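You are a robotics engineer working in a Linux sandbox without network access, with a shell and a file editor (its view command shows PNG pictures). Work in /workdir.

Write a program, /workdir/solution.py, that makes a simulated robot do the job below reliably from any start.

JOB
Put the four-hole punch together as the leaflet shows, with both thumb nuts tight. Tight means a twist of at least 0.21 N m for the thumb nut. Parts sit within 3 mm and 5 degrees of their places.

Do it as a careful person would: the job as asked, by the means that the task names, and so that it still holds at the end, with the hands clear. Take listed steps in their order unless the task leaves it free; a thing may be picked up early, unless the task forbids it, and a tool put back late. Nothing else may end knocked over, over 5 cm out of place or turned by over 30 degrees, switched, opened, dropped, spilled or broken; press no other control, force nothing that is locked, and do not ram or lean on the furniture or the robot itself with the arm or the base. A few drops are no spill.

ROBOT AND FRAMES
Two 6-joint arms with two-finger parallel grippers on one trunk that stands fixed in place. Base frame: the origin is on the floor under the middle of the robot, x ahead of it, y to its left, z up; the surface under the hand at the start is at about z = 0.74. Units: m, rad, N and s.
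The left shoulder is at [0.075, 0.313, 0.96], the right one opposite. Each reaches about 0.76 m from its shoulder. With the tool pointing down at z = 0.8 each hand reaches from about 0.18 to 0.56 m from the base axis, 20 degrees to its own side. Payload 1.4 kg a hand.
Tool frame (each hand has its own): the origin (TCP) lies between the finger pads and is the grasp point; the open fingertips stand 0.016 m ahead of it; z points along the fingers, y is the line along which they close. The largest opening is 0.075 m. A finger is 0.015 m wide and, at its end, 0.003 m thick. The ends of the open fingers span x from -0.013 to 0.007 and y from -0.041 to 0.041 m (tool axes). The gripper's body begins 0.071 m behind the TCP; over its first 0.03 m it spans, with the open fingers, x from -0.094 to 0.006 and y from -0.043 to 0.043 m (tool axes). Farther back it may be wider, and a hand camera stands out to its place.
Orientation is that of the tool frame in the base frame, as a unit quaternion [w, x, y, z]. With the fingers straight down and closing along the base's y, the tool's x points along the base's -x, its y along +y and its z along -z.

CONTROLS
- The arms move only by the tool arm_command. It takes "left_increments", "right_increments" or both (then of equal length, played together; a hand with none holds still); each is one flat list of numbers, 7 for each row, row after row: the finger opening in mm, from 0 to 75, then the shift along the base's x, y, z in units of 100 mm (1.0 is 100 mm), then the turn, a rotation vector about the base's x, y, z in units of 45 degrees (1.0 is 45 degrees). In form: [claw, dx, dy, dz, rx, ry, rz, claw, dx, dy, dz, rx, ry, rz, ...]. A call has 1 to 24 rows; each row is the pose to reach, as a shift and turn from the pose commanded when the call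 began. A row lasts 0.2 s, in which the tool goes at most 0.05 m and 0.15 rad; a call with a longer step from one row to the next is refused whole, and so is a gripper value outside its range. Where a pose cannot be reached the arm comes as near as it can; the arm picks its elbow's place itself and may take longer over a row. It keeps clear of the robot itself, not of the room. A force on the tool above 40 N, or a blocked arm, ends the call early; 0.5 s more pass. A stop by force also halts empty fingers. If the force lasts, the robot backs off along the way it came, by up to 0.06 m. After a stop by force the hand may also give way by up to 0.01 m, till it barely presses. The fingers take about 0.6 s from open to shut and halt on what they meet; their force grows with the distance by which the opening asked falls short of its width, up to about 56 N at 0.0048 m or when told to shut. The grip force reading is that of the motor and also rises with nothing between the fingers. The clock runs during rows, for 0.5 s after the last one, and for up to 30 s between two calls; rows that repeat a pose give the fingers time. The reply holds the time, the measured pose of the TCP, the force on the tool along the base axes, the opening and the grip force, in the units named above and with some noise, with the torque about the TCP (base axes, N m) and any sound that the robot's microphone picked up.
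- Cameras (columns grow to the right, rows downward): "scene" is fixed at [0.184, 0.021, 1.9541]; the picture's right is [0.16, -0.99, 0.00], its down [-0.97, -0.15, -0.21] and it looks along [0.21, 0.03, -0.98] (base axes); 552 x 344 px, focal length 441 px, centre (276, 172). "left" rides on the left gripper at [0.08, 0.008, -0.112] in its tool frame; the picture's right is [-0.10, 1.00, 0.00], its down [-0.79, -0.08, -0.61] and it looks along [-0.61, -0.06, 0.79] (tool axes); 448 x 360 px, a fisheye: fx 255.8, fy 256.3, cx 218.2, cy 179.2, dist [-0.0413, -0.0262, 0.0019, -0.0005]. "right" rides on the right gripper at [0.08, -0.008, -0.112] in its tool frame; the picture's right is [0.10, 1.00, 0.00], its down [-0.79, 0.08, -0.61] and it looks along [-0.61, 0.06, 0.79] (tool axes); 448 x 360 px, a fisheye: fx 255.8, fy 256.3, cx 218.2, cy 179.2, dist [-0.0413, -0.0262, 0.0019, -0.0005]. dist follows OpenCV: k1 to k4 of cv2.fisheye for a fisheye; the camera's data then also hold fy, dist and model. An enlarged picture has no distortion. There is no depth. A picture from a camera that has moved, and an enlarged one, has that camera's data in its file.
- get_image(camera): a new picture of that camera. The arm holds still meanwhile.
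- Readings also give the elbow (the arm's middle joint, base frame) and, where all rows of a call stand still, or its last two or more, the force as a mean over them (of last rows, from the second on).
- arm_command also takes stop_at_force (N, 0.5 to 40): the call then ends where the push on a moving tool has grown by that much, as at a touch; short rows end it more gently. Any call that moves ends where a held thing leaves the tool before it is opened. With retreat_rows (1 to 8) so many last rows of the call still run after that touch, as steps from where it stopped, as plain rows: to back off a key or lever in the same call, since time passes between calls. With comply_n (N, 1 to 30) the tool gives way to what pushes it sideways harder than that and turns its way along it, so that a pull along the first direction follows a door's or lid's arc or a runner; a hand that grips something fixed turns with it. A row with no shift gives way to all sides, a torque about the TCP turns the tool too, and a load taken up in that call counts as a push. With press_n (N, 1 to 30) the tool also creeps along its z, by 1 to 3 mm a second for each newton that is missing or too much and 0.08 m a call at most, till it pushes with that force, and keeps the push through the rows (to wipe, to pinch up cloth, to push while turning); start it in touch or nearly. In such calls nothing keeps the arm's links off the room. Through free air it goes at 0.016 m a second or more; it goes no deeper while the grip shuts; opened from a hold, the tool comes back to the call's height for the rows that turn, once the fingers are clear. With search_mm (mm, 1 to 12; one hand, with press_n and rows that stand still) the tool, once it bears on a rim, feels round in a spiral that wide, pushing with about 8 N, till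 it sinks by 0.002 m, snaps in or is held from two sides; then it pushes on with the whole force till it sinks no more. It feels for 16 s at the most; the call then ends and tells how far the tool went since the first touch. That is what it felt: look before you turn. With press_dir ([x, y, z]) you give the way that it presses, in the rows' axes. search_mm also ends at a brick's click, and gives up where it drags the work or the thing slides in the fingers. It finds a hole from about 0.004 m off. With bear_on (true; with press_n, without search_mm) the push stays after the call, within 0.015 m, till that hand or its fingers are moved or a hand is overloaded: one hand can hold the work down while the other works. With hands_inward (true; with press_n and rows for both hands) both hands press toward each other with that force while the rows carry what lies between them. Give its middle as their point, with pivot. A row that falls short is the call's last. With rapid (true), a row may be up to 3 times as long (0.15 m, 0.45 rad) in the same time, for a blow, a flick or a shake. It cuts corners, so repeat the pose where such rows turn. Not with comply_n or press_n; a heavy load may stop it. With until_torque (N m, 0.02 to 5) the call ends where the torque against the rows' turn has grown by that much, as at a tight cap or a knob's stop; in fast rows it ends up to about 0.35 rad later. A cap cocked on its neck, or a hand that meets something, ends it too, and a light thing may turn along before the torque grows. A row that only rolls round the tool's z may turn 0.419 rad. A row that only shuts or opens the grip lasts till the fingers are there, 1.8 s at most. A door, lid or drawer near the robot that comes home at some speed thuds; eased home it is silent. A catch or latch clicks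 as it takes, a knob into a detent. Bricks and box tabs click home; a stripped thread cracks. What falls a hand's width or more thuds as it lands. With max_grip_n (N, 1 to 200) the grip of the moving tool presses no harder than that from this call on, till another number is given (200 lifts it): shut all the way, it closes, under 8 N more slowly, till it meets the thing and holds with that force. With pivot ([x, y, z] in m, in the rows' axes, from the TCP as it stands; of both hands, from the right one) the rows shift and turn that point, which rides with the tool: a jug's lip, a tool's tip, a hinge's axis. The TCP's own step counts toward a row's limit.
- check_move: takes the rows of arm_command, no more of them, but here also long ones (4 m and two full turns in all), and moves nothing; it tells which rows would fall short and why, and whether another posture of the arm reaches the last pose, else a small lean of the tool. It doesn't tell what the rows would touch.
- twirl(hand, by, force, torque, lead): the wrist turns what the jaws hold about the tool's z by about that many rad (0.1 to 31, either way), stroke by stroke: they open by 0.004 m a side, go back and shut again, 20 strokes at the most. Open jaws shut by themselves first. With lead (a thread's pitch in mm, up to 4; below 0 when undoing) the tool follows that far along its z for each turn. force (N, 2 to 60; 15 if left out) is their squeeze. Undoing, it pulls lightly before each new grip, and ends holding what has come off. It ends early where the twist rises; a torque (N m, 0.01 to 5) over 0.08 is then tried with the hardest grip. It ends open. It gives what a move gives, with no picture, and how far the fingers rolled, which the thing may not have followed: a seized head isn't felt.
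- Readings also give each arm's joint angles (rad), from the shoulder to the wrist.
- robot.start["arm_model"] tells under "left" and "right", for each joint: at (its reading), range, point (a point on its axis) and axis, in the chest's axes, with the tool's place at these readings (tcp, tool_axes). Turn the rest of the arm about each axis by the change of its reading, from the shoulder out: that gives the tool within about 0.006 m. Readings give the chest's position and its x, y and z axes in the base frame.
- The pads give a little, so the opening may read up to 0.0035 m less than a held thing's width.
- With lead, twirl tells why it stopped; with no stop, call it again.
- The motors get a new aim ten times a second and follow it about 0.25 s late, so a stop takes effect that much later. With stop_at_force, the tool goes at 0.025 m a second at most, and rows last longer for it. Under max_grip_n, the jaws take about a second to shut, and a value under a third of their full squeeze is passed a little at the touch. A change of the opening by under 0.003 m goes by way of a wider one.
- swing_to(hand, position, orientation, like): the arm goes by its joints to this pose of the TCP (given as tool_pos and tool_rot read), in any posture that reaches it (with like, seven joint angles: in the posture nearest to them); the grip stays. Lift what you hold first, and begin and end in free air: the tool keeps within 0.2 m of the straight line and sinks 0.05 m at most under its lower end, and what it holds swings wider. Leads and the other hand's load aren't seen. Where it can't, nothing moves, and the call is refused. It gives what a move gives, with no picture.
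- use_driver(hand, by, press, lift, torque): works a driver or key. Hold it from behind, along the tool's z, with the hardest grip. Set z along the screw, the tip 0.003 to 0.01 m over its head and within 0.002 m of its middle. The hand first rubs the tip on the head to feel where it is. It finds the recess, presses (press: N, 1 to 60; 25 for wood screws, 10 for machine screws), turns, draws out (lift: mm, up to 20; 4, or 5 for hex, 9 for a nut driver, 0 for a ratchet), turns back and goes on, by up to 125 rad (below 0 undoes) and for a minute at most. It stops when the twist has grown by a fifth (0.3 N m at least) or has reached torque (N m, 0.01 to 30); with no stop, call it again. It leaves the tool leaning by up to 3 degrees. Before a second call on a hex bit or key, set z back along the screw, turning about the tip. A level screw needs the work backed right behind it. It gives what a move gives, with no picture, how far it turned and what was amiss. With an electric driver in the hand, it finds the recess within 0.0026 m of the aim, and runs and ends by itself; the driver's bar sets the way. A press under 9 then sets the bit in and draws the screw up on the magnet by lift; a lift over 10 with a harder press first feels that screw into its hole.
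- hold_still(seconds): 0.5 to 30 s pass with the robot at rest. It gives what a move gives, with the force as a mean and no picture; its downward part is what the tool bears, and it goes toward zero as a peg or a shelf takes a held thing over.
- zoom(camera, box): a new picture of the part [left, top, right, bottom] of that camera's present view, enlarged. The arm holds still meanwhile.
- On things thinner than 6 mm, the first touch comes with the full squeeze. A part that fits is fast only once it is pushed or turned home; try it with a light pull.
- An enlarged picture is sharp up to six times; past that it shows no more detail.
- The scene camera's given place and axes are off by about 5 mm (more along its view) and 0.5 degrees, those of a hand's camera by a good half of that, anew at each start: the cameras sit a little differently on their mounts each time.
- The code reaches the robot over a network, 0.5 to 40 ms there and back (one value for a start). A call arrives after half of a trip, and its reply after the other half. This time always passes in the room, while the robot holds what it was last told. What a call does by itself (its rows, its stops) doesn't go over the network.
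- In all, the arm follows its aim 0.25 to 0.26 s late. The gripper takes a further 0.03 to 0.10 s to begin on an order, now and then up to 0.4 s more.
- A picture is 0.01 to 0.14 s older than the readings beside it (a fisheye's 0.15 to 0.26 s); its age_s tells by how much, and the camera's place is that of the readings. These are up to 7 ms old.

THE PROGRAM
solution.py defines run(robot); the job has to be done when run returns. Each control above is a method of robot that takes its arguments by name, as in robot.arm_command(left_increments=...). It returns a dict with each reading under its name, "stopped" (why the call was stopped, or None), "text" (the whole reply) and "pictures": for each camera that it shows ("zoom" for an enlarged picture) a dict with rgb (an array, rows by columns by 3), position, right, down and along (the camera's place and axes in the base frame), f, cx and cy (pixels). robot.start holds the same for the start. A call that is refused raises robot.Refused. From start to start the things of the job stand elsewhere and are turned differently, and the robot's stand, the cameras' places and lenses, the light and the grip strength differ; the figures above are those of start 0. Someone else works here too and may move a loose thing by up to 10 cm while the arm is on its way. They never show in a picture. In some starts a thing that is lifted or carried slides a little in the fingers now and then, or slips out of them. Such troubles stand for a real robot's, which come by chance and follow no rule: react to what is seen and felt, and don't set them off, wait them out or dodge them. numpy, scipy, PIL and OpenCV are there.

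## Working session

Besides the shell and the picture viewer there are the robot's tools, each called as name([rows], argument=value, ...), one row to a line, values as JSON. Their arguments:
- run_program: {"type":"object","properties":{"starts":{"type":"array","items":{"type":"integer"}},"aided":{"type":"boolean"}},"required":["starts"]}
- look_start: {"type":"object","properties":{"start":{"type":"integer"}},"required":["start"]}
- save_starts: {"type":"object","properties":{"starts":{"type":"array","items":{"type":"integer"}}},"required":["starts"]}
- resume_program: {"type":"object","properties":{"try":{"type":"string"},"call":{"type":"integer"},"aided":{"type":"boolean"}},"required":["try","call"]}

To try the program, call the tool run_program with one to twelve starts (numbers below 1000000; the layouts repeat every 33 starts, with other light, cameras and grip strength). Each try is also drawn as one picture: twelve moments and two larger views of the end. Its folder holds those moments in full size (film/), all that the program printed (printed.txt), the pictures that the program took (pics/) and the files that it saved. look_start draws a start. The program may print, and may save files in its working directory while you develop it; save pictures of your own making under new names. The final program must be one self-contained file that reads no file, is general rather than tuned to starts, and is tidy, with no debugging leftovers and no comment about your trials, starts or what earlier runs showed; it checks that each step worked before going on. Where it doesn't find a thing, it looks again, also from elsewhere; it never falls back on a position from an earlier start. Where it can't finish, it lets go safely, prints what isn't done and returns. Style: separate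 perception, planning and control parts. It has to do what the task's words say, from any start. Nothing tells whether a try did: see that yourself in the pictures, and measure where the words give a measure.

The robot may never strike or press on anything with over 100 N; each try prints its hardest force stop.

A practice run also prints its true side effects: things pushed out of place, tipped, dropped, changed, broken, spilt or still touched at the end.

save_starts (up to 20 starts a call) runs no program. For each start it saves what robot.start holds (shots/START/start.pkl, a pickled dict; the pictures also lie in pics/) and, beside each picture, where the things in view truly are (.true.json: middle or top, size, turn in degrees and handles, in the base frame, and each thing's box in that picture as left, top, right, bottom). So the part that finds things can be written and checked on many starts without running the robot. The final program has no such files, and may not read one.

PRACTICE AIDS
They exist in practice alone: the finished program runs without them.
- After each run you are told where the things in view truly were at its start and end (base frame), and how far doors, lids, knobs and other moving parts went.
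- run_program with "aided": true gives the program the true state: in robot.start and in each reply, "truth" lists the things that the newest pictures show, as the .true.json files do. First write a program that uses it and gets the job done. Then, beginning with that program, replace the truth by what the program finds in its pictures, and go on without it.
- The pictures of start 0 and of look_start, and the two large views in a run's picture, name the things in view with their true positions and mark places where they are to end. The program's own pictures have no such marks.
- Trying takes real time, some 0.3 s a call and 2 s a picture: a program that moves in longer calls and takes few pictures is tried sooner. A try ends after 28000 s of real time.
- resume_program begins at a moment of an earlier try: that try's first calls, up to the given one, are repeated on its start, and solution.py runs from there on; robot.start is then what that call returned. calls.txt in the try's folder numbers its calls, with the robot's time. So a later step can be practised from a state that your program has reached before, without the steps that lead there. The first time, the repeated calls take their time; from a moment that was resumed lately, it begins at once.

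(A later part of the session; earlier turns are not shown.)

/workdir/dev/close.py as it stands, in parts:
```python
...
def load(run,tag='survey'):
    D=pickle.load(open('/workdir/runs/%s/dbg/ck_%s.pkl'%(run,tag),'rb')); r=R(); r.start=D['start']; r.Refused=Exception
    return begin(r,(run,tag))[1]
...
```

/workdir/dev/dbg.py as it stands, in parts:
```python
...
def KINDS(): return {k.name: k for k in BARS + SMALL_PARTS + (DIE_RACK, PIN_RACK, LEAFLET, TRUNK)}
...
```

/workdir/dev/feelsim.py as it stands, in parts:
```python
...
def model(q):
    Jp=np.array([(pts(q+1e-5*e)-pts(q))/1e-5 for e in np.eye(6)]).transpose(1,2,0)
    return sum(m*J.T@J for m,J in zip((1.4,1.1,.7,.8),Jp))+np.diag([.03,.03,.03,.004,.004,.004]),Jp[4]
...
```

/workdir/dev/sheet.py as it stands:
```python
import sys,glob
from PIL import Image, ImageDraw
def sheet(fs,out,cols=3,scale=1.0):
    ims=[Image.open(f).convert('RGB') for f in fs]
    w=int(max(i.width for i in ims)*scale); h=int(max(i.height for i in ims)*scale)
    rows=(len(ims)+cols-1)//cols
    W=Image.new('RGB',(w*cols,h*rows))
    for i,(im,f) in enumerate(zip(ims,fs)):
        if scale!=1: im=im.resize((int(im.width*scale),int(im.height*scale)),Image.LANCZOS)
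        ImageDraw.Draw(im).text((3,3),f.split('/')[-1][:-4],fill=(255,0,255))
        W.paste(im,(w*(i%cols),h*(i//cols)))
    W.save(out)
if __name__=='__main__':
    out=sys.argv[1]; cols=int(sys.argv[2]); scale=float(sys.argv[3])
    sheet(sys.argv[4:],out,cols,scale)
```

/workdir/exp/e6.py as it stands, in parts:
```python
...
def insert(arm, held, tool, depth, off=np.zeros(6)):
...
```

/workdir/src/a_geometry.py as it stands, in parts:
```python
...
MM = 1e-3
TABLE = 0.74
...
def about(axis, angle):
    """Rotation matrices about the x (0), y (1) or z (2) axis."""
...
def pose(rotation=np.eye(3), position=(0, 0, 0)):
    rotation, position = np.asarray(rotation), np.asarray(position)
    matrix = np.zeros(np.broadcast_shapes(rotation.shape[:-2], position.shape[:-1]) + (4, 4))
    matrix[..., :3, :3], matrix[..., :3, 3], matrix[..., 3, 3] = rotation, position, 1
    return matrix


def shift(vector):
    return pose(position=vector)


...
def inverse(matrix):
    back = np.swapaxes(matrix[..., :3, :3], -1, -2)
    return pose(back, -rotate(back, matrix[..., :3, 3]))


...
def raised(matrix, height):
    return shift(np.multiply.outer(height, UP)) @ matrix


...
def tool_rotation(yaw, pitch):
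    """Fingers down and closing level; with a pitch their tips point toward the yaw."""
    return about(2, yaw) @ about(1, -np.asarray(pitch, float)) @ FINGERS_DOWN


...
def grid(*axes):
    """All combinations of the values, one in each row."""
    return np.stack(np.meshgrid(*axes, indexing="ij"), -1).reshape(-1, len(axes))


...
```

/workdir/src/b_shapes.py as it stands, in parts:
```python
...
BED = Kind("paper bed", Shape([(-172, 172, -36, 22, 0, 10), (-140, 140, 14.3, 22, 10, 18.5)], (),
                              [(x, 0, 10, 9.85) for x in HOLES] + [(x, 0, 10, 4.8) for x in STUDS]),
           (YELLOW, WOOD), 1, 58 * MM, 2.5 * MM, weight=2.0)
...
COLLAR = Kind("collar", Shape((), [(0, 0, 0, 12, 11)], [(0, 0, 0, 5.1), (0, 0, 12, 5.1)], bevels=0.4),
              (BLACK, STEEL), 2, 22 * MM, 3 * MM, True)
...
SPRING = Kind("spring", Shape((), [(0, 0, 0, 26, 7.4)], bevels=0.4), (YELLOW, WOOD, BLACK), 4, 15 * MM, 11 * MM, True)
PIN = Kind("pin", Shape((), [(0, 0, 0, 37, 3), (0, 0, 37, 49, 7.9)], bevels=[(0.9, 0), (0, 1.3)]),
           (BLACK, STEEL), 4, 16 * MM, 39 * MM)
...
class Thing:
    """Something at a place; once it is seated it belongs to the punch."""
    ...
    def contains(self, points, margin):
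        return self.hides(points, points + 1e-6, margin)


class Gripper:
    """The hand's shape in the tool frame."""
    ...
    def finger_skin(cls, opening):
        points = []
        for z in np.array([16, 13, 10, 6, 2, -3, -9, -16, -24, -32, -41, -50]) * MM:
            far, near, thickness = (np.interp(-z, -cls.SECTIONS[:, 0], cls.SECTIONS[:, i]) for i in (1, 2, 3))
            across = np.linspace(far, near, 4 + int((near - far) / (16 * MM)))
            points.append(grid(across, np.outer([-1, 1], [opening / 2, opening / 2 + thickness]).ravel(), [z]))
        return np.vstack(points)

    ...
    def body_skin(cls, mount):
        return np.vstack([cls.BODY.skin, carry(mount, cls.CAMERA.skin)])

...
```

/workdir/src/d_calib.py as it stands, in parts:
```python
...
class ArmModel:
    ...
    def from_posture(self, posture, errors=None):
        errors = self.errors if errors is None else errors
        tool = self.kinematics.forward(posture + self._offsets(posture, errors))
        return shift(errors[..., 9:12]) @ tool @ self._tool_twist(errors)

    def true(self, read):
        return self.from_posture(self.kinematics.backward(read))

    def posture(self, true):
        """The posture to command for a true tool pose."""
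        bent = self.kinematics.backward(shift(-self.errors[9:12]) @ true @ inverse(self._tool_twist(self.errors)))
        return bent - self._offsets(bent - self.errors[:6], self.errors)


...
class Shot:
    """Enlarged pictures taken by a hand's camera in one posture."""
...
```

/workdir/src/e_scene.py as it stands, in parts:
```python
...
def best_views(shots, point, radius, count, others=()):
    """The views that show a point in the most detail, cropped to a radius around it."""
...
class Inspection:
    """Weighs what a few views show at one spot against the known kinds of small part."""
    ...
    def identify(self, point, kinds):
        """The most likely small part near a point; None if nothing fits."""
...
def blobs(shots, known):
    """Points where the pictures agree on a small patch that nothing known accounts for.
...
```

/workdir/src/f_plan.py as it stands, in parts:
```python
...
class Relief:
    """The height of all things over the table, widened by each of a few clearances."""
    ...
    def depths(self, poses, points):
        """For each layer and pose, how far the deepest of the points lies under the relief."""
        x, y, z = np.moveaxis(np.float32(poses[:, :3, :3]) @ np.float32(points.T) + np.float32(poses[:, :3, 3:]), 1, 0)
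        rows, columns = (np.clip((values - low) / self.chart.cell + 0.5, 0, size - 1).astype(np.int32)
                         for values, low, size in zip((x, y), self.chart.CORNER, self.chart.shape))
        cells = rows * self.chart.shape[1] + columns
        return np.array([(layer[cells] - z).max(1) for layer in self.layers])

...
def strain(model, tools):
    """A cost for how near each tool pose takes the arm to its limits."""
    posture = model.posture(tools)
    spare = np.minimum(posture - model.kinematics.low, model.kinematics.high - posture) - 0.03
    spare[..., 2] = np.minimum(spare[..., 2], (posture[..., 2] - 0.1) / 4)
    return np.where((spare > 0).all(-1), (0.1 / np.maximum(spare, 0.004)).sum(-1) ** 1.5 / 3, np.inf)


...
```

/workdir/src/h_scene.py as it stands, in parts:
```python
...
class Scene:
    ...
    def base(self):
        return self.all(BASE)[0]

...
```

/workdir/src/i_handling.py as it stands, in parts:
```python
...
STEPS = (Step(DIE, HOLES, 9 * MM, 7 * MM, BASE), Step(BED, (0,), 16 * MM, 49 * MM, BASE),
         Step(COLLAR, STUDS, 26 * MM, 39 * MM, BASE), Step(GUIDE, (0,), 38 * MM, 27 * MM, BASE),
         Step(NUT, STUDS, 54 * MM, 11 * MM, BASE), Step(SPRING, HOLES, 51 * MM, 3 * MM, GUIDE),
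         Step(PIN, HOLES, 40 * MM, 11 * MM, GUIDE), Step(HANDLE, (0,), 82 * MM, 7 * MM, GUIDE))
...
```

```bash
cd /workdir; python3 -c "
import json,glob
for f in glob.glob('shots/12/pics/*.true.json'):
    T=json.load(open(f)); T=T if isinstance(T,list) else T.get('things',T)
    print(f[-22:],[t['centre'] for t in T if t['name']=='return spring'])"; grep -v "blob\|thing \(die\|pin\|spr\|coll\|thumb\)\|  close\| fit 0\|errors\|reading\|spot" runs/029_start1/log.txt | sed -n '1,50p' | sed -e 's/ sd \[.*//' -e 's/ yaw [-0-9.]* err/ err/' | cut -c1-6,16-160 | head -50; python3 dev/sheet.py /tmp/s.png 2 1.3 shots/12/pics/*scene.png shots/1/pics/*scene.png
```

```text
cs/000_scene.true.json [[0.369, 0.466, 0.753], [0.435, 0.391, 0.759], [0.646, 0.317, 0.753], [0.514, 0.3, 0.753]]
cs/000_right.true.json [[0.369, 0.466, 0.753], [0.435, 0.391, 0.759], [0.646, 0.317, 0.753], [0.514, 0.3, 0.753]]
ics/000_left.true.json [[0.369, 0.466, 0.753], [0.435, 0.391, 0.759], [0.646, 0.317, 0.753], [0.514, 0.3, 0.753]]
    0  start 1
    7  mount [ 2.2  0.7 -0.6  2.1  2.2 -3.9] 0.78
   39  mount [-0.2  1.8  0.2  0.7  1.2 -2.1] 0.79
   66  leaflet 0.36 0.59 [ 646. -104.] [ 628.1 -102.1] 0
   66  thing robot [-16.5   0.  908. ] yaw 0 tilt 0
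   66  thing base [ 354.9 -170.9  772.5] yaw 148 tilt 0
   66  thing paper bed [363.7  80.8 749.2] yaw 1 tilt 0
   66  thing handle bar [ 317.3 -419.9  750. ] yaw -8 tilt 0
   66  thing guide bar [ 359.4 -349.7  748. ] yaw 0 tilt 0
   66  thing leaflet [ 701.9 -101.5  868.9] yaw 0 tilt 29
   66  CHECKPOINT survey call 108
   66  PICK paper bed right [363.7  80.8 749.2] tilt 0 cost 5.7 pitch 0 final True
  102   bar 0.86 1456 [2.2 5.3 4.6 2.7 6.3 3.9]
  102   bar 0.93 1308 [-4.1 -4.3 -3.3 -2.5 -3.2 -2.4]
  102   delta [-1.9  1.   1.3  0.3  3.   1.4] truth [365.  80. 749.] tilt 0 err [-1.   3.9  1.7]
  120  balance [ -29.2   20.   277.7 -302.    -3.5  162.9] weight [ -6.1 -86.1  83.2]
  120   ref 0.88 1230 [ 3.2  4.2 -1.7 -1.   1.3 -1.5]
  122   held [15.   0.   9.5] [-16.    1.9  -2.5  -0.8   0.2  -1.3] 0.94 truth [ 359. -182.  883.] tilt 2 err [ 2.1  1.5 -2.3]
  126    settled [  18.4   -8.8 -117.    -9.9   -1.5  106.4]
  128   held [14.2  0.1  8.3] [-10.6   0.    0.7   0.    0.1  -0.1] 0.93 truth [ 354. -183.  858.] tilt 2 err [ 2.9  1.  -2.4]
  128    gap [89.3 94.9] [  38.6  -14.9 -114.    -7.7    2.5   92.4] [-0.2, 0.2, -1.9]
  140   held [14.3  0.   8.3] [-8.5  0.5 -0.4  0.   0.1 -0.1] 0.94 truth [ 358. -186.  857.] tilt 1 err [ 2.6  0.5 -1.7]
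  140    gap [87.4 96.4] [  34.4  -25.4 -112.9  -12.8    3.2   92.2] [0.0, 0.3, -1.4]
  142   held [14.3  0.   8.2] [-6.   1.  -0.1  0.   0.  -0.1] 0.92 truth [ 368. -188.  882.] tilt 0 err [ 3.1  0.3 -1.8]
  146    settled [  17.8  -13.9 -115.1   -9.2   -1.9  106.2]
  148   held [14.3  0.   8.2] [-4.   1.   0.   0.   0.  -0.1] 0.94 truth [ 354. -182.  859.] tilt 0 err [ 3.   0.9 -2. ]
  148    gap [90.3 96.5] [  26.6  -15.8 -111.4   -7.4    1.4   93.6] [0.3, -0.7, -2.2]
  160   held [14.3  0.   8.2] [-2.9  0.1  0.4 -0.   0.   0. ] 0.90 truth [ 355. -187.  856.] tilt 1 err [ 3.2  0.5 -1.4]
  160    gap [86.2 95.4] [  26.9  -25.6 -113.7  -11.4    5.3   91.1] [0.3, 0.3, -2.5]
  162   held [14.3 -0.   8.2] [-3.6  0.3 -0.1  0.   0.  -0. ] 0.92 truth [ 365. -189.  883.] tilt 1 err [ 3.3  0.4 -1.9]
  167    settled [  19.9  -13.5 -117.9  -10.2   -1.2  107. ]
  169   held [14.3  0.   8.2] [-0.   0.8  0.2  0.  -0.  -0.1] 0.87 truth [ 354. -183.  859.] tilt 1 err [ 2.9  1.2 -2. ]
  169    gap [90.5 96. ] [  24.3  -13.4 -113.7   -8.     2.    93.5] [0.2, -0.5, -1.9]
  181   held [14.4 -0.   8.1] [-3.9 -0.6  0.2 -0.   0.  -0. ] 0.92 truth [ 358. -187.  858.] tilt 1 err [ 2.7  0.6 -1.6]
  181    gap [87.6 98. ] [  22.7  -29.1 -113.8  -13.4    3.9   93.1] [-0.3, 0.2, -2.3]
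  183   held [14.3 -0.   8.1] [-1.5 -0.3 -0.1 -0.   0.  -0. ] 0.92 truth [ 368. -189.  882.] tilt 1 err [ 2.9 -0.1 -1.3]
  187    settled [  18.7  -11.6 -115.5   -9.6   -1.5  106.9]
  189   held [14.3 -0.   8.1] [ 0.1  0.3 -0.1  0.1 -0.  -0.1] 0.92 truth [ 354. -183.  858.] tilt 1 err [ 2.7  1.6 -1.6]
  189    gap [89.5 95.9] [  28.2  -16.8 -111.7   -7.1    1.9   92.9] [-1.2, -0.8, -2.6]
  201   held [14.4 -0.   8. ] [-0.6  0.2  0.1 -0.   0.   0.1] 0.92 truth [ 354. -187.  856.] tilt 1 err [ 2.8  0.6 -1.8]
  201    gap [85.2 95.7] [  29.3  -29.6 -113.7   -9.9    6.5   90.8] [0.9, 1.0, -2.0]
  203   held [14.3 -0.   8.1] [-1.7 -0.  -0.3  0.   0.  -0. ] 0.89 truth [ 364. -189.  882.] tilt 1 err [ 2.7 -0.  -1.3]
  208    settled [  17.   -12.4 -111.5   -9.8   -2.6  107.1]
  209   held [14.4 -0.   8.1] [ 0.4 -0.3  0.2  0.  -0.  -0. ] 0.91 truth [ 354. -183.  858.] tilt 1 err [ 2.7  1.8 -1.8]
  209    gap [89.7 95.8] [  27.7  -15.6 -109.2   -7.3    1.7   93. ] [0.8, 0.1, -1.6]
  222   held [14.4 -0.   8.1] [ 0.  -0.1  0.2 -0.  -0.   0. ] 0.90 truth [ 352. -188.  856.] tilt 1 err [ 3.2  0.8 -2. ]
  222    gap [85.5 95.5] [  30.1  -28.  -113.8   -8.8    7.8   90.8] [0.1, 1.0, -1.7]
  224  SETBACK the paper bed doesn't go into its seat
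  234  balance [ 148.   162.8  139.7 -248.1  -17.7 -711.3] weight [ -24.9  -45.  -171.4]
  234   held [14.3 -0.   8.1] [26.8 -0.  -1.6 -0.1 -0.2  0.5] 0.83 truth [414.  -9. 902.] tilt 6 err [ 0.6 -0.5  1. ]
```

View /tmp/s.png

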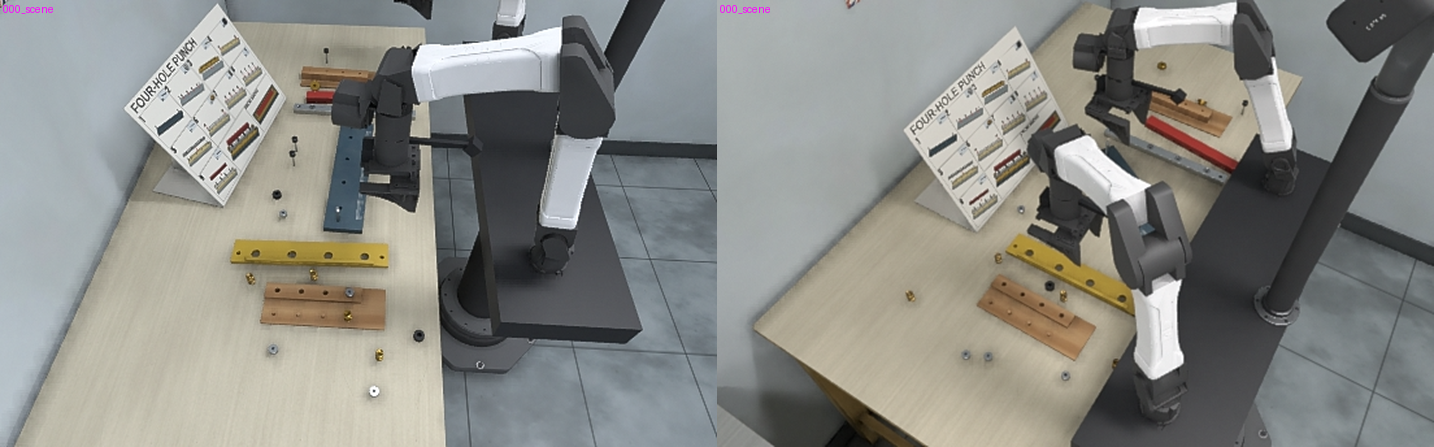

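```bash
cd /workdir; cat > /tmp/t.py <<'E'
import sys; sys.path.insert(0,'/workdir/dev'); import lib, close
from sol import *
np.set_printoptions(precision=2)
scene=close.load('029_start1'); arm=scene.arms[1]; k=arm.kinematics
print(k.low,k.high)
for n in (2,):
    D=pickle.load(open('/workdir/runs/029_start1/dbg/ref%04d.pkl'%n,'rb')); print('ref posture',D['shots'][0][1])
for n in (3,4):
    D=pickle.load(open('/workdir/runs/029_start1/dbg/held%04d.pkl'%n,'rb')); q=D['shots'][0][1]; print('posture',q, arm.model.from_posture(q)[:3,3]); held=Thing(BED,D['place'])
seat=STEPS[1].seat(scene.base.place,0); tool=seat@inverse(held.place)
for h in (0,.055,.069): print(h, arm.model.posture(raised(tool,h)), strain(arm.model,raised(tool,h)[None]))
print(arm.model.errors*1e3)
E
OMP_NUM_THREADS=1 python3 /tmp/t.py; grep -n "class Kinematics" -A75 src/a_geometry.py | cut -d- -f2- | head -90; grep "reply" runs/029_start1/log.txt | cut -c1-250 | head -5
```

```text
[-2.58 -1.54 -0.21 -1.54 -1.54 -2.06] [3.02 2.06 2.81 1.54 1.54 2.06]
ref posture [ 0.39 -0.23  2.05  1.04 -0.02  2.05]
posture [ 0.58  0.14  1.79  0.95 -0.02  1.88] [ 0.35 -0.17  0.89]
posture [ 0.58  0.17  1.87  0.84 -0.01  1.88] [ 0.35 -0.17  0.86]
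0 [ 0.6   0.35  2.09  0.4  -0.02  1.97] [1.09]
0.055 [ 0.6   0.19  2.01  0.64 -0.02  1.97] [1.11]
0.069 [ 0.6   0.15  1.99  0.7  -0.02  1.97] [1.12]
[-0.85 -4.24  9.34 45.62 14.91 15.6  16.19 14.61 18.31 14.57  0.1  -4.76  2.82 -9.71  0.16  1.57 -0.61 -2.42]
129:class Kinematics:
    """Closed-form kinematics of one arm.

    A posture is (azimuth, shoulder, elbow, wrist pitch, wrist swing, roll), the
    same for both arms, with the elbow at zero when it is straight.
    """

    JOINTS = [0, 1, 3, 4, 5, 6]

    def __init__(self, model, chest):
        at, limits, points, axes = (np.array(model[key], float)[self.JOINTS]
                                    for key in ("at", "range", "point", "axis"))
        tool_axes = np.array(model["tool_axes"], float).T
        outward = unit(np.cross(axes[1], UP))
        links = np.diff(points, axis=0) @ np.array([outward, UP]).T
        self.shoulder = np.r_[points[0, :2], points[1, 2]] + chest
        self.offset = links[0, 0]
        self.upper, self.fore = np.linalg.norm(links[1:3], axis=1)
        self.bend = at[1] + at[2] - np.arctan2(*links[2])
        pitch = at[1:4].sum()
        self.drop = links[3] @ [np.sin(pitch), np.cos(pitch)]
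        wrist = points[3] + self.drop * (np.sin(pitch) * outward + np.cos(pitch) * UP)
        self.tool = tool_axes.T @ (np.array(model["tcp"]) - wrist)
        self.signs = np.sign([axes[0, 2], 1, 1, 1, axes[4] @ outward, -axes[5] @ tool_axes[:, 2]])
        self.zeros = np.array([0, 0, self.bend, 0, np.pi / 2, 0])
        self.low, self.high = np.sort((limits.T - self.zeros) * self.signs, axis=0)

    def readings(self, posture):
        """The seven joint angles as the robot counts them."""
        return np.insert(posture * self.signs + self.zeros, 2, 0.0)

    def forward(self, posture):
        azimuth, lean, elbow, wrist, swing, roll = np.moveaxis(posture, -1, 0)
        pitch = lean + elbow + self.bend + wrist
        links = ((self.upper, lean), (self.fore, lean + elbow), (self.drop, pitch))
        out = self.offset + sum(length * np.sin(angle) for length, angle in links)
        up = sum(length * np.cos(angle) for length, angle in links)
        rotation = (about(2, azimuth) @ about(1, pitch - np.pi) @ about(0, swing)
                    @ about(2, roll) @ FINGERS_DOWN)
        centre = self.shoulder + np.stack([out * np.cos(azimuth), out * np.sin(azimuth), up], -1)
        return pose(rotation, centre + rotation @ self.tool)

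    def jacobian(self, posture):
        """The tool's turn and shift for each radian of each joint, one joint in each row."""
        posture = posture[..., None, :]
        return twist_between(self.forward(posture), self.forward(posture + 1e-5 * np.eye(6))) / 1e-5

    def backward(self, tool):
        """The posture for a tool pose; beyond reach its elbow is straight."""
        x, y, z = np.moveaxis(tool[..., :3, 3] - tool[..., :3, :3] @ self.tool - self.shoulder, -1, 0)
        azimuth = np.arctan2(y, x)
        hand = about(2, -azimuth) @ tool[..., :3, :3] @ FINGERS_DOWN
        pitch = np.pi + np.arctan2(hand[..., 0, 2], hand[..., 2, 2])
        swing = np.arcsin(np.clip(-hand[..., 1, 2], -1, 1))
        roll = np.arctan2(hand[..., 1, 0], hand[..., 1, 1])
        out = np.hypot(x, y) - self.offset - self.drop * np.sin(pitch)
        up = z - self.drop * np.cos(pitch)
        cosine = (out ** 2 + up ** 2 - self.upper ** 2 - self.fore ** 2) / (2 * self.upper * self.fore)
        elbow = np.arccos(np.clip(cosine, -1, 1))
        lean = np.arctan2(out, up) - np.arctan2(self.fore * np.sin(elbow),
                                                self.upper + self.fore * np.cos(elbow))
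        return np.stack([azimuth, lean, elbow, pitch - lean - elbow - self.bend, swing, roll], -1)
  242   31  174   reply arm_command ['heard: thud']
```

```bash
cd /workdir; grep -rhi "short" runs/*/printed.txt runs/*/log.txt 2>/dev/null | cut -c1-260 | sort | uniq -c | sort -rn | head -8; cat > /tmp/t.py <<'E'
import sys; sys.path.insert(0,'/workdir/dev'); import lib, close, glob
from sol import *
scene=close.load('029_start12'); f=sorted(glob.glob('/workdir/runs/029_start12/dbg/search*.pkl'))[1]; D=pickle.load(open(f,'rb'))
shots=[Shot(scene.arms[0 if l else 1].model,p,o,pics) for l,p,o,pics in D['shots']]
known=[Thing(KINDS()[n],p,s) for n,p,s in D['things']]
P=np.array([.435,.391,.759])
for c,p,k in blobs(shots,known):
    if np.linalg.norm((p-P)[:2])<.02: print(c,p*1e3,[x.name for x in k],[t.kind.name for t in known if t.contains(p[None],0)[0]])
V=best_views(shots,P,.04,4,known); I=Inspection(V,known); g=I.identify(P,[SPRING]); print([(g.evidence,g.colour,g.edges) for g in I.ranking[:2]])
pal=np.uint8([[0,0,0],[200,200,170],[0,0,255],[255,255,0],[255,0,0],[170,100,40],[150,150,150],[40,40,40]])
ims=[np.vstack([cv2.resize(v.rgb,(200,200)),cv2.resize(pal[v.materials],(200,200),interpolation=0)]) for v in V]
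cv2.imwrite('/tmp/s.png',np.hstack(ims)[:,:,::-1])
E
OMP_NUM_THREADS=1 python3 /tmp/t.py
```

```text
      1 {'stopped': None, 'text': 'right hand would fall short: row 1 (row 1: joint 4 at its end (1 is at the shoulder); short by 0.284 m and 0.0 rad; no clear posture reaches the last pose from here)', 'right hand would fall short': 'row 1 (row 1: joint 4 at its end 
0.7771007 [433. 394. 757.] ['thumb nut', 'spring'] ['die rack']
[(np.float64(293.5685420019803), np.float64(0.826001955034331), np.float64(0.3876630308559474)), (np.float64(269.83993271815314), np.float64(0.7702573879887127), np.float64(0.3647177363513185))]
```

View /tmp/s.png

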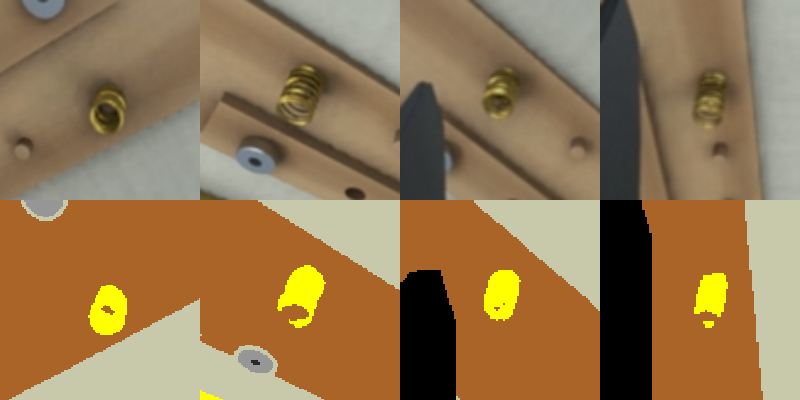

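```bash
cd /workdir; for f in runs/02[2-9]*/log.txt; do awk -v f=$f '/PICK/{p=$5" "$6} /closed/{t=$1} /left the tool/&&/reply/{print f, p, "after", $1-t, "s:", $9,$10,$11}' $f; done; grep -v "blob\|thing \|  close\| fit 0" runs/029_start9/log.txt | awk '/PICK thumb/{f=1} f' | sed -e 's/ sd \[.*//' -e 's/ yaw [-0-9.]* err/ err/' -e 's/force \[[^]]*\]//' -e 's/lag \[[^]]*\]//' | cut -c1-6,16-150 | head -50
```

```text
runs/028_start7/log.txt paper bed after 2 s: 6 (left hand):
runs/029_start11/log.txt guide bar after 18 s: 1 (right hand):
runs/029_start4/log.txt paper bed after 3 s: 8 (right hand):
  308  PICK thumb nut right [ 360.9 -446.5  748.1] tilt 0 cost 4.0 pitch 8 final True
  315   delta [  2.7 -10.1  -0.   -0.7  -1.8  -2. ] no truth
  328   in hand wide 0.34 -> 0.75 [   0.4 -603.2    0.4   -6.5    0.1   -3.4]
  328   held [ 0.6  0.  15.6] [   0.4 -603.2    0.4   -6.5    0.1   -3.4] 0.75 no truth
  328   ref 0.59 636 [-0.2  4.6  4.6  2.7 -0.2  4.4]
  330    nut settled open 25.5 grip 54.1 moment [0.0, -0.01, 0.02]   Mz -33.85 tcp [-5.8  0.1 42.8] yaw -45.1
  332    nut landed open 25.5 grip 53.9 moment [-0.01, 0.02, 0.01]   Mz -34.95 tcp [-4.1 -0.3 31.4] yaw -45.0
  335    nut turned 6 open 25.5 grip 53.6 moment [0.03, 0.04, 0.01]   Mz -24.97 tcp [-12.4  -8.   34.8] yaw -104.7
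  349    nut pulled open 25.5 grip 54.4 moment [0.01, 0.03, -0.02]   Mz 56.95 tcp [-28.8  -4.1  49.9] yaw 83.0
  359   in hand wide 0.74 -> 0.77 [-0.2 -3.  -0.3 -0.4  0.   0.6]
  359   held [-2.   0.1 12.8] [  0.  -10.2   0.   -0.4  -0.    0.4] 0.74 no truth
  359   ref 0.67 677 [ 4.8  3.1 -3.   1.1 -1.6  0.9]
  363    nut settled open 25.5 grip 54.0 moment [-0.03, -0.06, 0.01]   Mz -32.68 tcp [-3.6  1.2 47.6] yaw -45.4
  365    nut landed open 25.5 grip 54.2 moment [-0.02, 0.06, -0.04]   Mz -33.69 tcp [-3.5  0.1 31.5] yaw -45.4
  366    nut felt open 25.5 grip 54.1 moment [0.04, -0.02, -0.12]   Mz -34.69 tcp [-5.4  0.7 32.5] yaw -45.1
  369    nut turned 6 open 25.5 grip 54.3 moment [0.02, 0.1, 0.01]   Mz -26.53 tcp [-16.6  -1.6  36.6] yaw -104.7
  383    nut pulled open 25.5 grip 53.8 moment [0.0, -0.05, -0.01]   Mz 59.96 tcp [-37.6   7.   54.5] yaw 83.0
  393   in hand wide 0.70 -> 0.72 [ -0.7 -23.2  -1.9  -0.4   0.1  -0.1]
  393   held [-2.4  0.1 13.2] [ -0.1 -22.3  -0.3  -0.4   0.1  -0.1] 0.70 no truth
  393   ref 0.67 728 [ 0.8  1.7 -1.7 -0.4 -0.2 -0.1]
  403    nut settled open 25.5 grip 53.6 moment [-0.01, -0.01, 0.01]   Mz 28.67 tcp [-23.    5.9  51.2] yaw 145.2
  404    nut landed open 25.5 grip 54.4 moment [-0.01, -0.05, 0.02]   Mz 28.43 tcp [-29.    4.7  35.7] yaw 145.8
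  410    nut felt open 25.5 grip 54.0 moment [0.02, 0.0, -0.03]   Mz 27.10 tcp [-34.1   6.1  33.1] yaw 146.1
  412    nut turned 6 open 25.5 grip 54.0 moment [0.03, -0.04, 0.02]   Mz 31.89 tcp [-20.5  14.4  32.2] yaw 84.4
  416    nut pulled open 25.5 grip 54.0 moment [-0.04, 0.03, -0.01]   Mz 1.20 tcp [-22.8   8.2  36.6] yaw 77.4
  422  SETBACK the thumb nut doesn't take on its thread
  428   held [-2.6  0.2 13.2] [ 1.2 -7.8  2.8 -1.2  0.2  1.3] 0.88 no truth
  438  PICK thumb nut right [ 343.5 -452.9  749.3] tilt 32 cost 1.4 pitch 32 final True
  443   identify t23 445 c0.77 e0.67 | t8 397 c0.77 e0.65 | t0 344 c0.69 e0.55
  443   delta [104.1 175.8 -63.2 -13.2   3.6   0.4] no truth
  443  SETBACK the thumb nut lies differently
  447  PICK thumb nut right [ 331.5 -449.8  750.2] tilt 23 cost 0.9 pitch 23 final True
  454   delta [ -52.5 -170.8   65.7   -4.6   -3.8   -3.4] no truth
  470   in hand wide 0.32 -> 0.62 [-10.4 494.6  12.1   1.2  -0.7   2.8]
  470   held [ 1.2  0.  15.1] [-10.4 494.6  12.1   1.2  -0.7   2.8] 0.62 no truth
  470   ref 0.64 570 [-1.4  4.1  3.5  2.7 -0.   4.2]
  476    nut settled open 27.4 grip 54.2 moment [0.01, 0.01, 0.01]   Mz 0.39 tcp [ 2.9 -8.7 37.2] yaw -59.6
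  477    nut landed open 27.4 grip 53.7 moment [0.01, 0.02, 0.02]   Mz 0.47 tcp [ 2.5 -8.1 29.3] yaw -59.4
  484    nut turned 16 open 27.4 grip 54.1 moment [-0.04, 0.02, 0.03]   Mz -0.59 tcp [-3.6  6.4 27.1] yaw 91.3
  486    nut pulled open 27.4 grip 53.4 moment [0.03, -0.02, -0.03]   Mz -0.18 tcp [-4.3  5.6 30.2] yaw 91.7
  495   in hand wide 0.67 -> 0.69 [-6.8  9.7 13.1 -0.3  0.2  1. ]
  495   held [-0.7 -0.8 18.7] [-7.1  7.  15.9 -0.5  0.3  1.3] 0.67 no truth
  495   ref 0.64 1007 [-1.9  3.1 -1.7  1.3 -1.3  3.3]
  500    nut settled open 27.4 grip 53.8 moment [0.04, -0.03, -0.02]   Mz 0.70 tcp [  2.1 -10.2  35.4] yaw -59.3
  501    nut landed open 27.4 grip 54.1 moment [0.01, 0.03, -0.02]   Mz 1.10 tcp [  2.6 -11.3  26.5] yaw -59.3
  507    nut felt open 27.3 grip 54.0 moment [0.05, -0.04, 0.02]   Mz 0.50 tcp [  3.4 -13.5  23.6] yaw -59.2
  514    nut turned 16 open 27.3 grip 54.0 moment [-0.01, -0.04, 0.01]   Mz -0.33 tcp [-11.1  14.8  22.1] yaw 92.5
  516    nut pulled open 27.3 grip 53.7 moment [-0.04, 0.05, 0.06]   Mz -0.29 tcp [-13.   17.7  24.8] yaw 93.2
  524   ref 0.71 598 [15.6  1.3 -9.2 -0.8  0.6 -2.1]
  524    nut seen 0.06 [ -7.4 -12.6  -0.1  -0.1  -0.1   1.7]
```

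```bash
cd /workdir; d=runs/029_start9/dbg; ls $d/*.jpg | xargs -n1 basename | sed -n 30,52p | tr '\n' ' '; grep "thing thumb" runs/029_start9/log.txt; p=$(ls $d/*_pre.jpg | tail -3); h=$(ls $d/*_held.jpg | tail -6); python3 dev/sheet.py /tmp/a.png 3 0.5 $p;  python3 dev/sheet.py /tmp/b.png 6 0.5 $h; python3 dev/sheet.py /tmp/s.png 1 1 /tmp/a.png /tmp/b.png
```

```text
0030_done.jpg 0031_pre.jpg 0032_held.jpg 0033_ref.jpg 0034_held.jpg 0035_ref.jpg 0036_held.jpg 0037_ref.jpg 0038_held.jpg 0039_pre.jpg 0040_pre.jpg 0041_held.jpg 0042_ref.jpg 0043_held.jpg 0044_ref.jpg 0045_ref.jpg 0046_nut.jpg 0047_ref.jpg 0048_nut.jpg 0049_ref.jpg 0050_nut.jpg 0051_ref.jpg 0052_nut.jpg    68   26  108 thing thumb nut [ 360.9 -446.5  748.1] yaw -0 tilt 0
   68   26  108 thing thumb nut [ 728.7 -328.7  746.3] yaw 0 tilt 180
```

View /tmp/s.png

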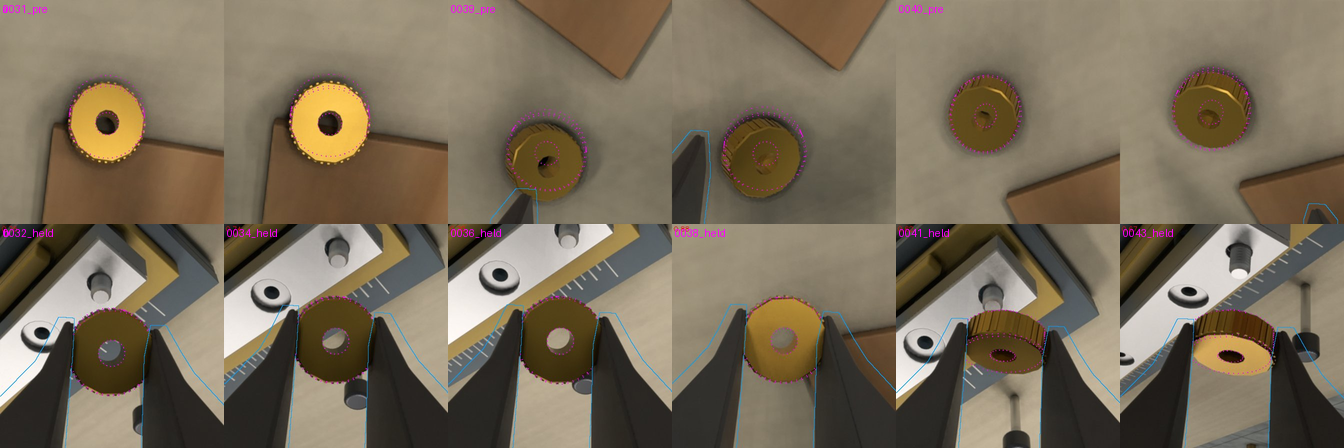

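```bash
cd /workdir; cat > /tmp/t.py <<'E'
import sys; sys.path.insert(0,'/workdir/dev'); import lib, close, glob
from sol import *
scene=close.load('029_start8'); m=scene.arms[0].model; k=m.kinematics; print(k.upper,k.fore,k.drop,k.tool,k.offset,m.errors[3:6])
relief=Relief([])
G=grid(np.radians(np.arange(0,360,6)),np.radians(np.arange(-90,91,3.75)))
for kind,h in((COLLAR,3),(COLLAR,6),(SPRING,11),(SPRING,18),(PIN,39)):
  for tilt in (0,10,20,30):
    best=None
    R=np.concatenate([pose(about(2,G[:,0])@about(0,np.radians(t))@tool_rotation(0*G[:,1],G[:,1])) for t in {tilt,-tilt}]); GG=np.tile(G,(len(R)//len(G),1))
    low=(R[:,2,:3]@np.array([(-7,0,7),(6,0,7)]).T*MM).min(1)
    for r in np.arange(.76,.6,-.004):
        T=shift(np.c_[np.full(len(R),.075+r),np.full(len(R),.313),TABLE+h*MM-low])@R@shift([0,0,-.009])
        ok=np.isfinite(strain(m,T))&(T[:,2,2]<-.15)
        if ok.any():
            i=np.flatnonzero(ok); body=relief.depths(T[i],Gripper.body_skin(m.mount))[0]; fing=relief.depths(T[i],Gripper.finger_skin(kind.width+.008))[0]
            j=i[(body<-.004)&(fing<-.0005)]
            if len(j): best=(round(r*1e3),np.degrees(GG[j[0]]).round(),m.posture(T[j[0]]).round(2).tolist()); break
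    print(kind.name,h,tilt,best)
E
OMP_NUM_THREADS=1 python3 /tmp/t.py
```

```text
0.26398005253494267 0.2522346980127476 0.07408453822569223 [0.  0.  0.2] 0.019996992701079 [-0.   0.   0.1]
collar 3 0 (688, array([ 0., 53.]), [0.02, 1.5, 0.21, 0.26, -0.01, -0.09])
collar 3 10 None
collar 3 20 None
collar 3 30 None
collar 6 0 (688, array([ 0., 53.]), [0.02, 1.49, 0.22, 0.26, -0.01, -0.09])
collar 6 10 (692, array([342.,  53.]), [0.04, 1.54, 0.14, 0.3, -0.17, -0.43])
collar 6 20 None
collar 6 30 None
spring 11 0 (688, array([ 0., 53.]), [0.02, 1.48, 0.22, 0.27, -0.01, -0.09])
spring 11 10 (692, array([342.,  53.]), [0.04, 1.52, 0.15, 0.3, -0.17, -0.43])
spring 11 20 (700, array([330.,  53.]), [0.04, 1.54, 0.14, 0.27, -0.25, -0.68])
spring 11 30 (712, array([324.,  53.]), [0.03, 1.55, 0.18, 0.16, -0.25, -0.86])
spring 18 0 (700, array([ 0., 56.]), [0.02, 1.49, 0.21, 0.2, -0.01, -0.09])
spring 18 10 (704, array([348.,  56.]), [0.02, 1.53, 0.15, 0.22, -0.1, -0.35])
spring 18 20 (712, array([342.,  56.]), [0.01, 1.57, 0.1, 0.2, -0.08, -0.54])
spring 18 30 (720, array([330.,  56.]), [0.02, 1.55, 0.19, 0.09, -0.19, -0.79])
pin 39 0 (720, array([ 0., 64.]), [0.02, 1.48, 0.25, 0.04, -0.02, -0.08])
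pin 39 10 (724, array([348.,  64.]), [0.03, 1.54, 0.14, 0.09, -0.14, -0.34])
pin 39 20 (728, array([342.,  64.]), [0.02, 1.53, 0.19, 0.03, -0.16, -0.53])
pin 39 30 (736, array([336.,  64.]), [0.02, 1.59, 0.12, 0.01, -0.18, -0.72])
```

```bash
cd /workdir; sed -n 8,93p src/b_shapes.py; cat dev/ed.py
```

```text
    lines pairs of points and bevels (lower, upper) for each cylinder, all in millimetres.
    """

    def __init__(self, boxes=(), cylinders=(), rims=(), lines=(), bevels=0):
        self.boxes = np.reshape(boxes, (-1, 3, 2)) * MM
        self.cylinders = np.reshape(cylinders, (-1, 5)) * MM
        self.bevels = np.broadcast_to(bevels, (len(self.cylinders), 2)) * MM
        self.rims = np.reshape(rims, (-1, 4)) * MM
        self.lines = np.reshape(lines, (-1, 2, 3)) * MM

    def with_copies(self, other, offsets):
        """This solid together with copies of a round one at some offsets."""
        cylinders = [other.cylinders + [x, y, z, z, 0] for x, y, z in offsets]
        rims = [other.rims + [x, y, z, 0] for x, y, z in offsets]
        return Shape(self.boxes / MM, np.vstack([self.cylinders] + cylinders) / MM, np.vstack([self.rims] + rims) / MM,
                     self.lines / MM, np.vstack([self.bevels] + [other.bevels] * len(offsets)) / MM)

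    @staticmethod
    def _line(start, end):
        count = int(3 * np.sqrt(np.linalg.norm(end - start) / MM)) + 1
        points = start + np.outer((np.arange(count) + 0.5) / count, np.subtract(end, start))
        return points, np.tile(np.subtract(end, start) / count, (count, 1))

    @staticmethod
    def _circle(x, y, z, radius):
        count = int(np.clip(radius / MM * 5, 20, 48))
        angle = np.arange(count) * 2 * np.pi / count
        spoke = radius * np.c_[np.cos(angle), np.sin(angle), 0 * angle]
        return [x, y, z] + spoke, np.cross(UP, spoke) * 2 * np.pi / count

    @cached_property
    def _fixed_edges(self):
        edges = [self._circle(*rim) for rim in self.rims] + [self._line(*line) for line in self.lines]
        for (x, y, bottom, top, radius), (lower, upper) in zip(self.cylinders, self.bevels):
            circles = {(bottom, radius - lower), (bottom + lower, radius), (top - upper, radius), (top, radius - upper)}
            edges += [self._circle(x, y, *circle) for circle in circles]
        for box in self.boxes:
            for a, b in itertools.combinations(grid(*box), 2):
                if np.count_nonzero(a != b) == 1:
                    edges.append(self._line(a, b))
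        return edges

    def edges(self, eye):
        """Points on the edges seen from the eye, and the step along the edge at each."""
        edges = list(self._fixed_edges)
        for (x, y, bottom, top, radius), (lower, upper) in zip(self.cylinders, self.bevels):
            bearing = np.arctan2(eye[1] - y, eye[0] - x)
            spread = np.arccos(min(1, radius / np.hypot(eye[0] - x, eye[1] - y)))
            for angle in (bearing - spread, bearing + spread):
                side = np.array([x + radius * np.cos(angle), y + radius * np.sin(angle), 0])
                edges.append(self._line(side + (bottom + lower) * UP, side + (top - upper) * UP))
        points, steps = (np.vstack(part) for part in zip(*edges))
        seen = ~self.hides(points, eye)
        return points[seen], steps[seen]

    def hides(self, points, eye, margin=-0.15 * MM):
        """Which points lie behind the solid, grown by the margin, as seen from the eye."""
        ray = eye - points
        ray = np.where(np.abs(ray) < 1e-9, 1e-9, ray)
        hidden = np.zeros(len(points), bool)
        for box in self.boxes:
            a, b = (box[:, 0] - margin - points) / ray, (box[:, 1] + margin - points) / ray
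            enter, leave = np.minimum(a, b).max(1), np.maximum(a, b).min(1)
            hidden |= (leave > np.maximum(enter, 0)) & (enter < 1)
        square = ray[:, 0] ** 2 + ray[:, 1] ** 2
        for x, y, bottom, top, radius in self.cylinders:
            dx, dy = points[:, 0] - x, points[:, 1] - y
            middle = -(dx * ray[:, 0] + dy * ray[:, 1]) / square
            reach = middle ** 2 - (dx ** 2 + dy ** 2 - (radius + margin) ** 2) / square
            half = np.sqrt(np.maximum(reach, 0))
            a, b = (bottom - margin - points[:, 2]) / ray[:, 2], (top + margin - points[:, 2]) / ray[:, 2]
            enter = np.maximum(middle - half, np.minimum(a, b))
            leave = np.minimum(middle + half, np.maximum(a, b))
            hidden |= (reach > 0) & (leave > np.maximum(enter, 0)) & (enter < 1)
        return hidden

    @cached_property
    def pieces(self):
        """The corner points of each convex piece; tall boxes come in slices."""
        pieces = []
        for x, y, (bottom, top) in self.boxes:
            levels = np.linspace(bottom, top, 2 + int((top - bottom) / (25 * MM)))
            pieces += [grid(x, y, pair) for pair in zip(levels, levels[1:])]
        return pieces + [np.vstack([self._circle(x, y, z, radius)[0] for z in (bottom, top)])
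                         for x, y, bottom, top, radius in self.cylinders]

def sub(f,a,b):
    f='/workdir/src/'+f; s=open(f).read(); assert s.count(a)==1,(f,s.count(a),a); open(f,'w').write(s.replace(a,b))
def between(f,a,b,new):
    f='/workdir/src/'+f; s=open(f).read(); i=s.index(a); j=s.index(b,i) if b else len(s); open(f,'w').write(s[:i]+new+s[j:])
```

```bash
cd /workdir; cat dev/surv.py | cut -c1-260; ls /tmp/w | head -5; ls runs | grep -c start; du -sh runs; df -h /workdir | tail -1; ls runs/029_start12/dbg/*.pkl | head -3; ls runs/021_start3/dbg runs/019_start3/dbg 2>/dev/null | head
```

```text
import sys,pickle,time; sys.path.insert(0,'/workdir/dev'); import lib; from sol import *
class FakeRobot:
    def __init__(s,start): s.start=start
def load(s,run='018'):
    D=pickle.load(open(f'/workdir/runs/{run}_start{s}/dbg/survey.pkl','rb')); r=FakeRobot(D['start'])
    arms={k:Arm(r,k) for k in('left','right')}; shots={k:[] for k in arms}; fing={k:[] for k in arms}; T=list(D['start']['truth'])
    def mk(side,op,pics):
        a=arms[side]; return Shot(a.model,a.kinematics.backward(picture_pose(pics[-1])@inverse(a.given_mount)),op,pics)
    for side,read,op,pics,tr in D['shots']:
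        shots[side].append(mk(side,op,pics))
        for t in tr: T+=t or []
    for side,read,op,pics in D['fingers']: fing[side].append(mk(side,op,pics))
    U=[]
    for t in T:
        if not any(u['name']==t['name'] and np.linalg.norm(np.subtract(u['centre'],t['centre']))<.004 for u in U): U.append(t)
    return arms,shots,fing,U
NAMES={'punch base':BASE,'paper bed':BED,'press bar':HANDLE,'guide bar':GUIDE,'punch die':DIE,'return spring':SPRING,'punch pin':PIN,'spacer collar':COLLAR,'thumb nut':NUT}
def big(s,run='018'):
    t0=time.time(); arms,shots,fing,T=load(s,run); log('==== start',s)
    for k,a in arms.items():
        a.model.table=table_colour(views_of(shots[k]))
        any(fit_mount(f) for f in fing[k])
        align_wrist(a.model,shots[k])
    S=shots['left']+shots['right']; models=[a.model for a in arms.values()]
    trunk=Thing(TRUNK,on_table(0,0,0)); things=[]
    for kind in(BASE,BED,HANDLE,GUIDE):
        t=spot_large(S,kind,things+[trunk])
        if t: things.append(t)
        else: print('missing',kind.name)
    sg=sight(S,things,.018,.04); off=calibrate(models,sg)
    print(s,'r1',len(sg),np.percentile(off,[50,80,100]),'%.1fs'%(time.time()-t0),end=' ')
    for i,t in enumerate(things):
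        if t.kind in(BASE,BED): things[i]=best_reading(S,[t,Thing(t.kind,end_for_end(t))],[o for o in things if o is not t])
    sg=sight(S,things,.005); off=calibrate(models,sg)
    print('r2',len(sg),np.percentile(off,[50,80,100]),'%.1fs'%(time.time()-t0))
    for _ in range(2):
        r=spot_large(S,DIE_RACK,things+[trunk])
        if r:
            sg=sight(S,[r],.008,.04); print('rack',len(sg),end=' ')
            r.place=refine(best_views(S,r.middle,.15,6),Shape([PLATE]),r.place,[1e-4,1e-4,.05,.01,.01,1e-5],6*MM,things).place
            things.append(best_reading(S,[Thing(k,p) for k in(DIE_RACK,PIN_RACK) for p in(r.place,end_for_end(r))],things))
    print('%.1fs'%(time.time()-t0))
    for t in things:
        tt=[x for x in T if NAMES.get(x['name']) is t.kind]
        if tt: print('     ',t.kind.name,(t.middle[:2]-tt[0]['centre'][:2])*1e3,'%.1f'%np.degrees(wrap(yaw_of(t.place)-np.radians(tt[0]['yaw']))),end='')
    print()
    return arms,S,T,things,trunk
if __name__=='__main__':
    for s in map(int,sys.argv[1:]):
        arms,S,T,things,trunk=big(s)
        pickle.dump(({k:(a.model.errors,a.model.mount,a.model.table) for k,a in arms.items()},[(t.kind.name,t.place) for t in things]),open(f'/tmp/w/cal{s}.pkl','wb'))
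0
10
11
16
17
65
3.4G	runs
/dev/vda        252G  5.2G   77G   7% /
runs/029_start12/dbg/ck_guide_bar.pkl
runs/029_start12/dbg/ck_survey.pkl
runs/029_start12/dbg/held0003.pkl
```

```bash
cd /workdir; cat dev/mos.py dev/small.py | cut -c1-260 | head -50
```

```text
from surv import *
def cal(s):
    arms,shots,fing,T=load(s); E,B=pickle.load(open(f'/tmp/w/cal{s}.pkl','rb'))
    for k,a in arms.items(): a.model.errors,a.model.mount,a.model.table=E[k]
    K={k.name:k for k in BARS+(DIE_RACK,PIN_RACK,LEAFLET)}
    return arms,shots['left']+shots['right'],T,[Thing(K[n],p) for n,p in B],fing
PAL=np.array([(0,0,0),(200,200,200),(0,0,255),(255,255,0),(255,0,0),(160,100,30),(0,255,255),(60,60,60)],np.float32)
def mosaic(S,h=.012,cell=.002):
    c=Chart(cell); tot=np.zeros(c.shape+(3,),np.float32); n=np.zeros(c.shape,np.float32)
    plane=np.array([[0,cell,c.CORNER[0]],[cell,0,c.CORNER[1]],[0,0,TABLE+h],[0,0,1]])
    for v in views_of(S):
        W=np.array([[v.focal,0,v.centre[0]],[0,v.focal,v.centre[1]],[0,0,1]])@inverse(v.camera)[:3]@plane
        m=cv2.warpPerspective((~v.masked).astype(np.float32),W,c.shape[::-1],flags=cv2.WARP_INVERSE_MAP|cv2.INTER_NEAREST)
        tot+=cv2.warpPerspective(v.rgb,W,c.shape[::-1],flags=cv2.WARP_INVERSE_MAP|cv2.INTER_LINEAR)*m[...,None]; n+=m
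    return (tot/np.maximum(n,1)[...,None]).astype(np.uint8),c,n
if __name__=='__main__':
    for s in map(int,sys.argv[1:]):
        arms,S,T,things,fing=cal(s); im,c,n=mosaic(S); sh=c.shares(sheets_of(S),.012)
        im2=(sh[...,1:]@PAL[1:]).astype(np.uint8)
        cv2.imwrite(f'/tmp/w/mos{s}.png',np.vstack([im[::-1,::-1],im2[::-1,::-1]])[:,:,::-1])
from mos import *
from collections import Counter
def small(s):
    t0=time.time(); arms,S,T,things,fing=cal(s); log('==== start',s); trunk=Thing(TRUNK,on_table(0,0,0))
    lf=find_leaflet(S,things+[trunk]); known=things+[trunk]+([lf] if lf else [])
    t1=time.time(); parts=find_small_parts(S,known,{k:k.count for k in SMALL_PARTS})
    print(s,'leaflet',lf is not None,'%.1f %.1fs'%(t1-t0,time.time()-t1),dict(Counter(p.kind.name for p in parts)))
    b=[x for x in T if x['name']=='punch base'][0]; d=things[0].middle-b['centre']; d[2]=0
    for t in T:
        k=NAMES.get(t['name'])
        if k and k.small:
            c=[p for p in parts if p.kind is k]; p=min(c,key=lambda p:np.linalg.norm(p.middle-d-t['centre'])) if c else None
            e=(p.middle-d-t['centre'])*1e3 if p else np.full(3,99.)
            if np.abs(e).max()>4 or t.get('tilt',0)>5 or p.tilt>.1: print('    ',k.name,np.multiply(t['centre'],1e3),'tilt',t.get('tilt'),'err',e,'%.0f'%np.degrees(p.tilt) if p else '')
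    im,c,n=mosaic(S,cell=.001)
    for p in known+parts:
        for pc in p.pieces: cv2.polylines(im,[cv2.convexHull(np.round(c.pixels(pc)*8).astype(np.int32))],True,(255,0,255) if p in parts else (0,160,0),1,shift=3)
    im=np.ascontiguousarray(im[::-1,::-1])
    for p in parts:
        u=np.array(c.shape[::-1])-c.pixels(p.middle); cv2.putText(im,p.kind.name+(' %.0f'%np.degrees(p.tilt) if p.tilt>.1 else ''),(int(u[0])+12,int(u[1])),0,.45,(200,0,0),1)
    cv2.imwrite(f'/tmp/w/mos{s}.png',im[:,:,::-1])
    pickle.dump([(t.kind.name,t.place) for t in known+parts],open(f'/tmp/w/world{s}.pkl','wb'))
if __name__=='__main__':
    for s in map(int,sys.argv[1:]): small(s)
```

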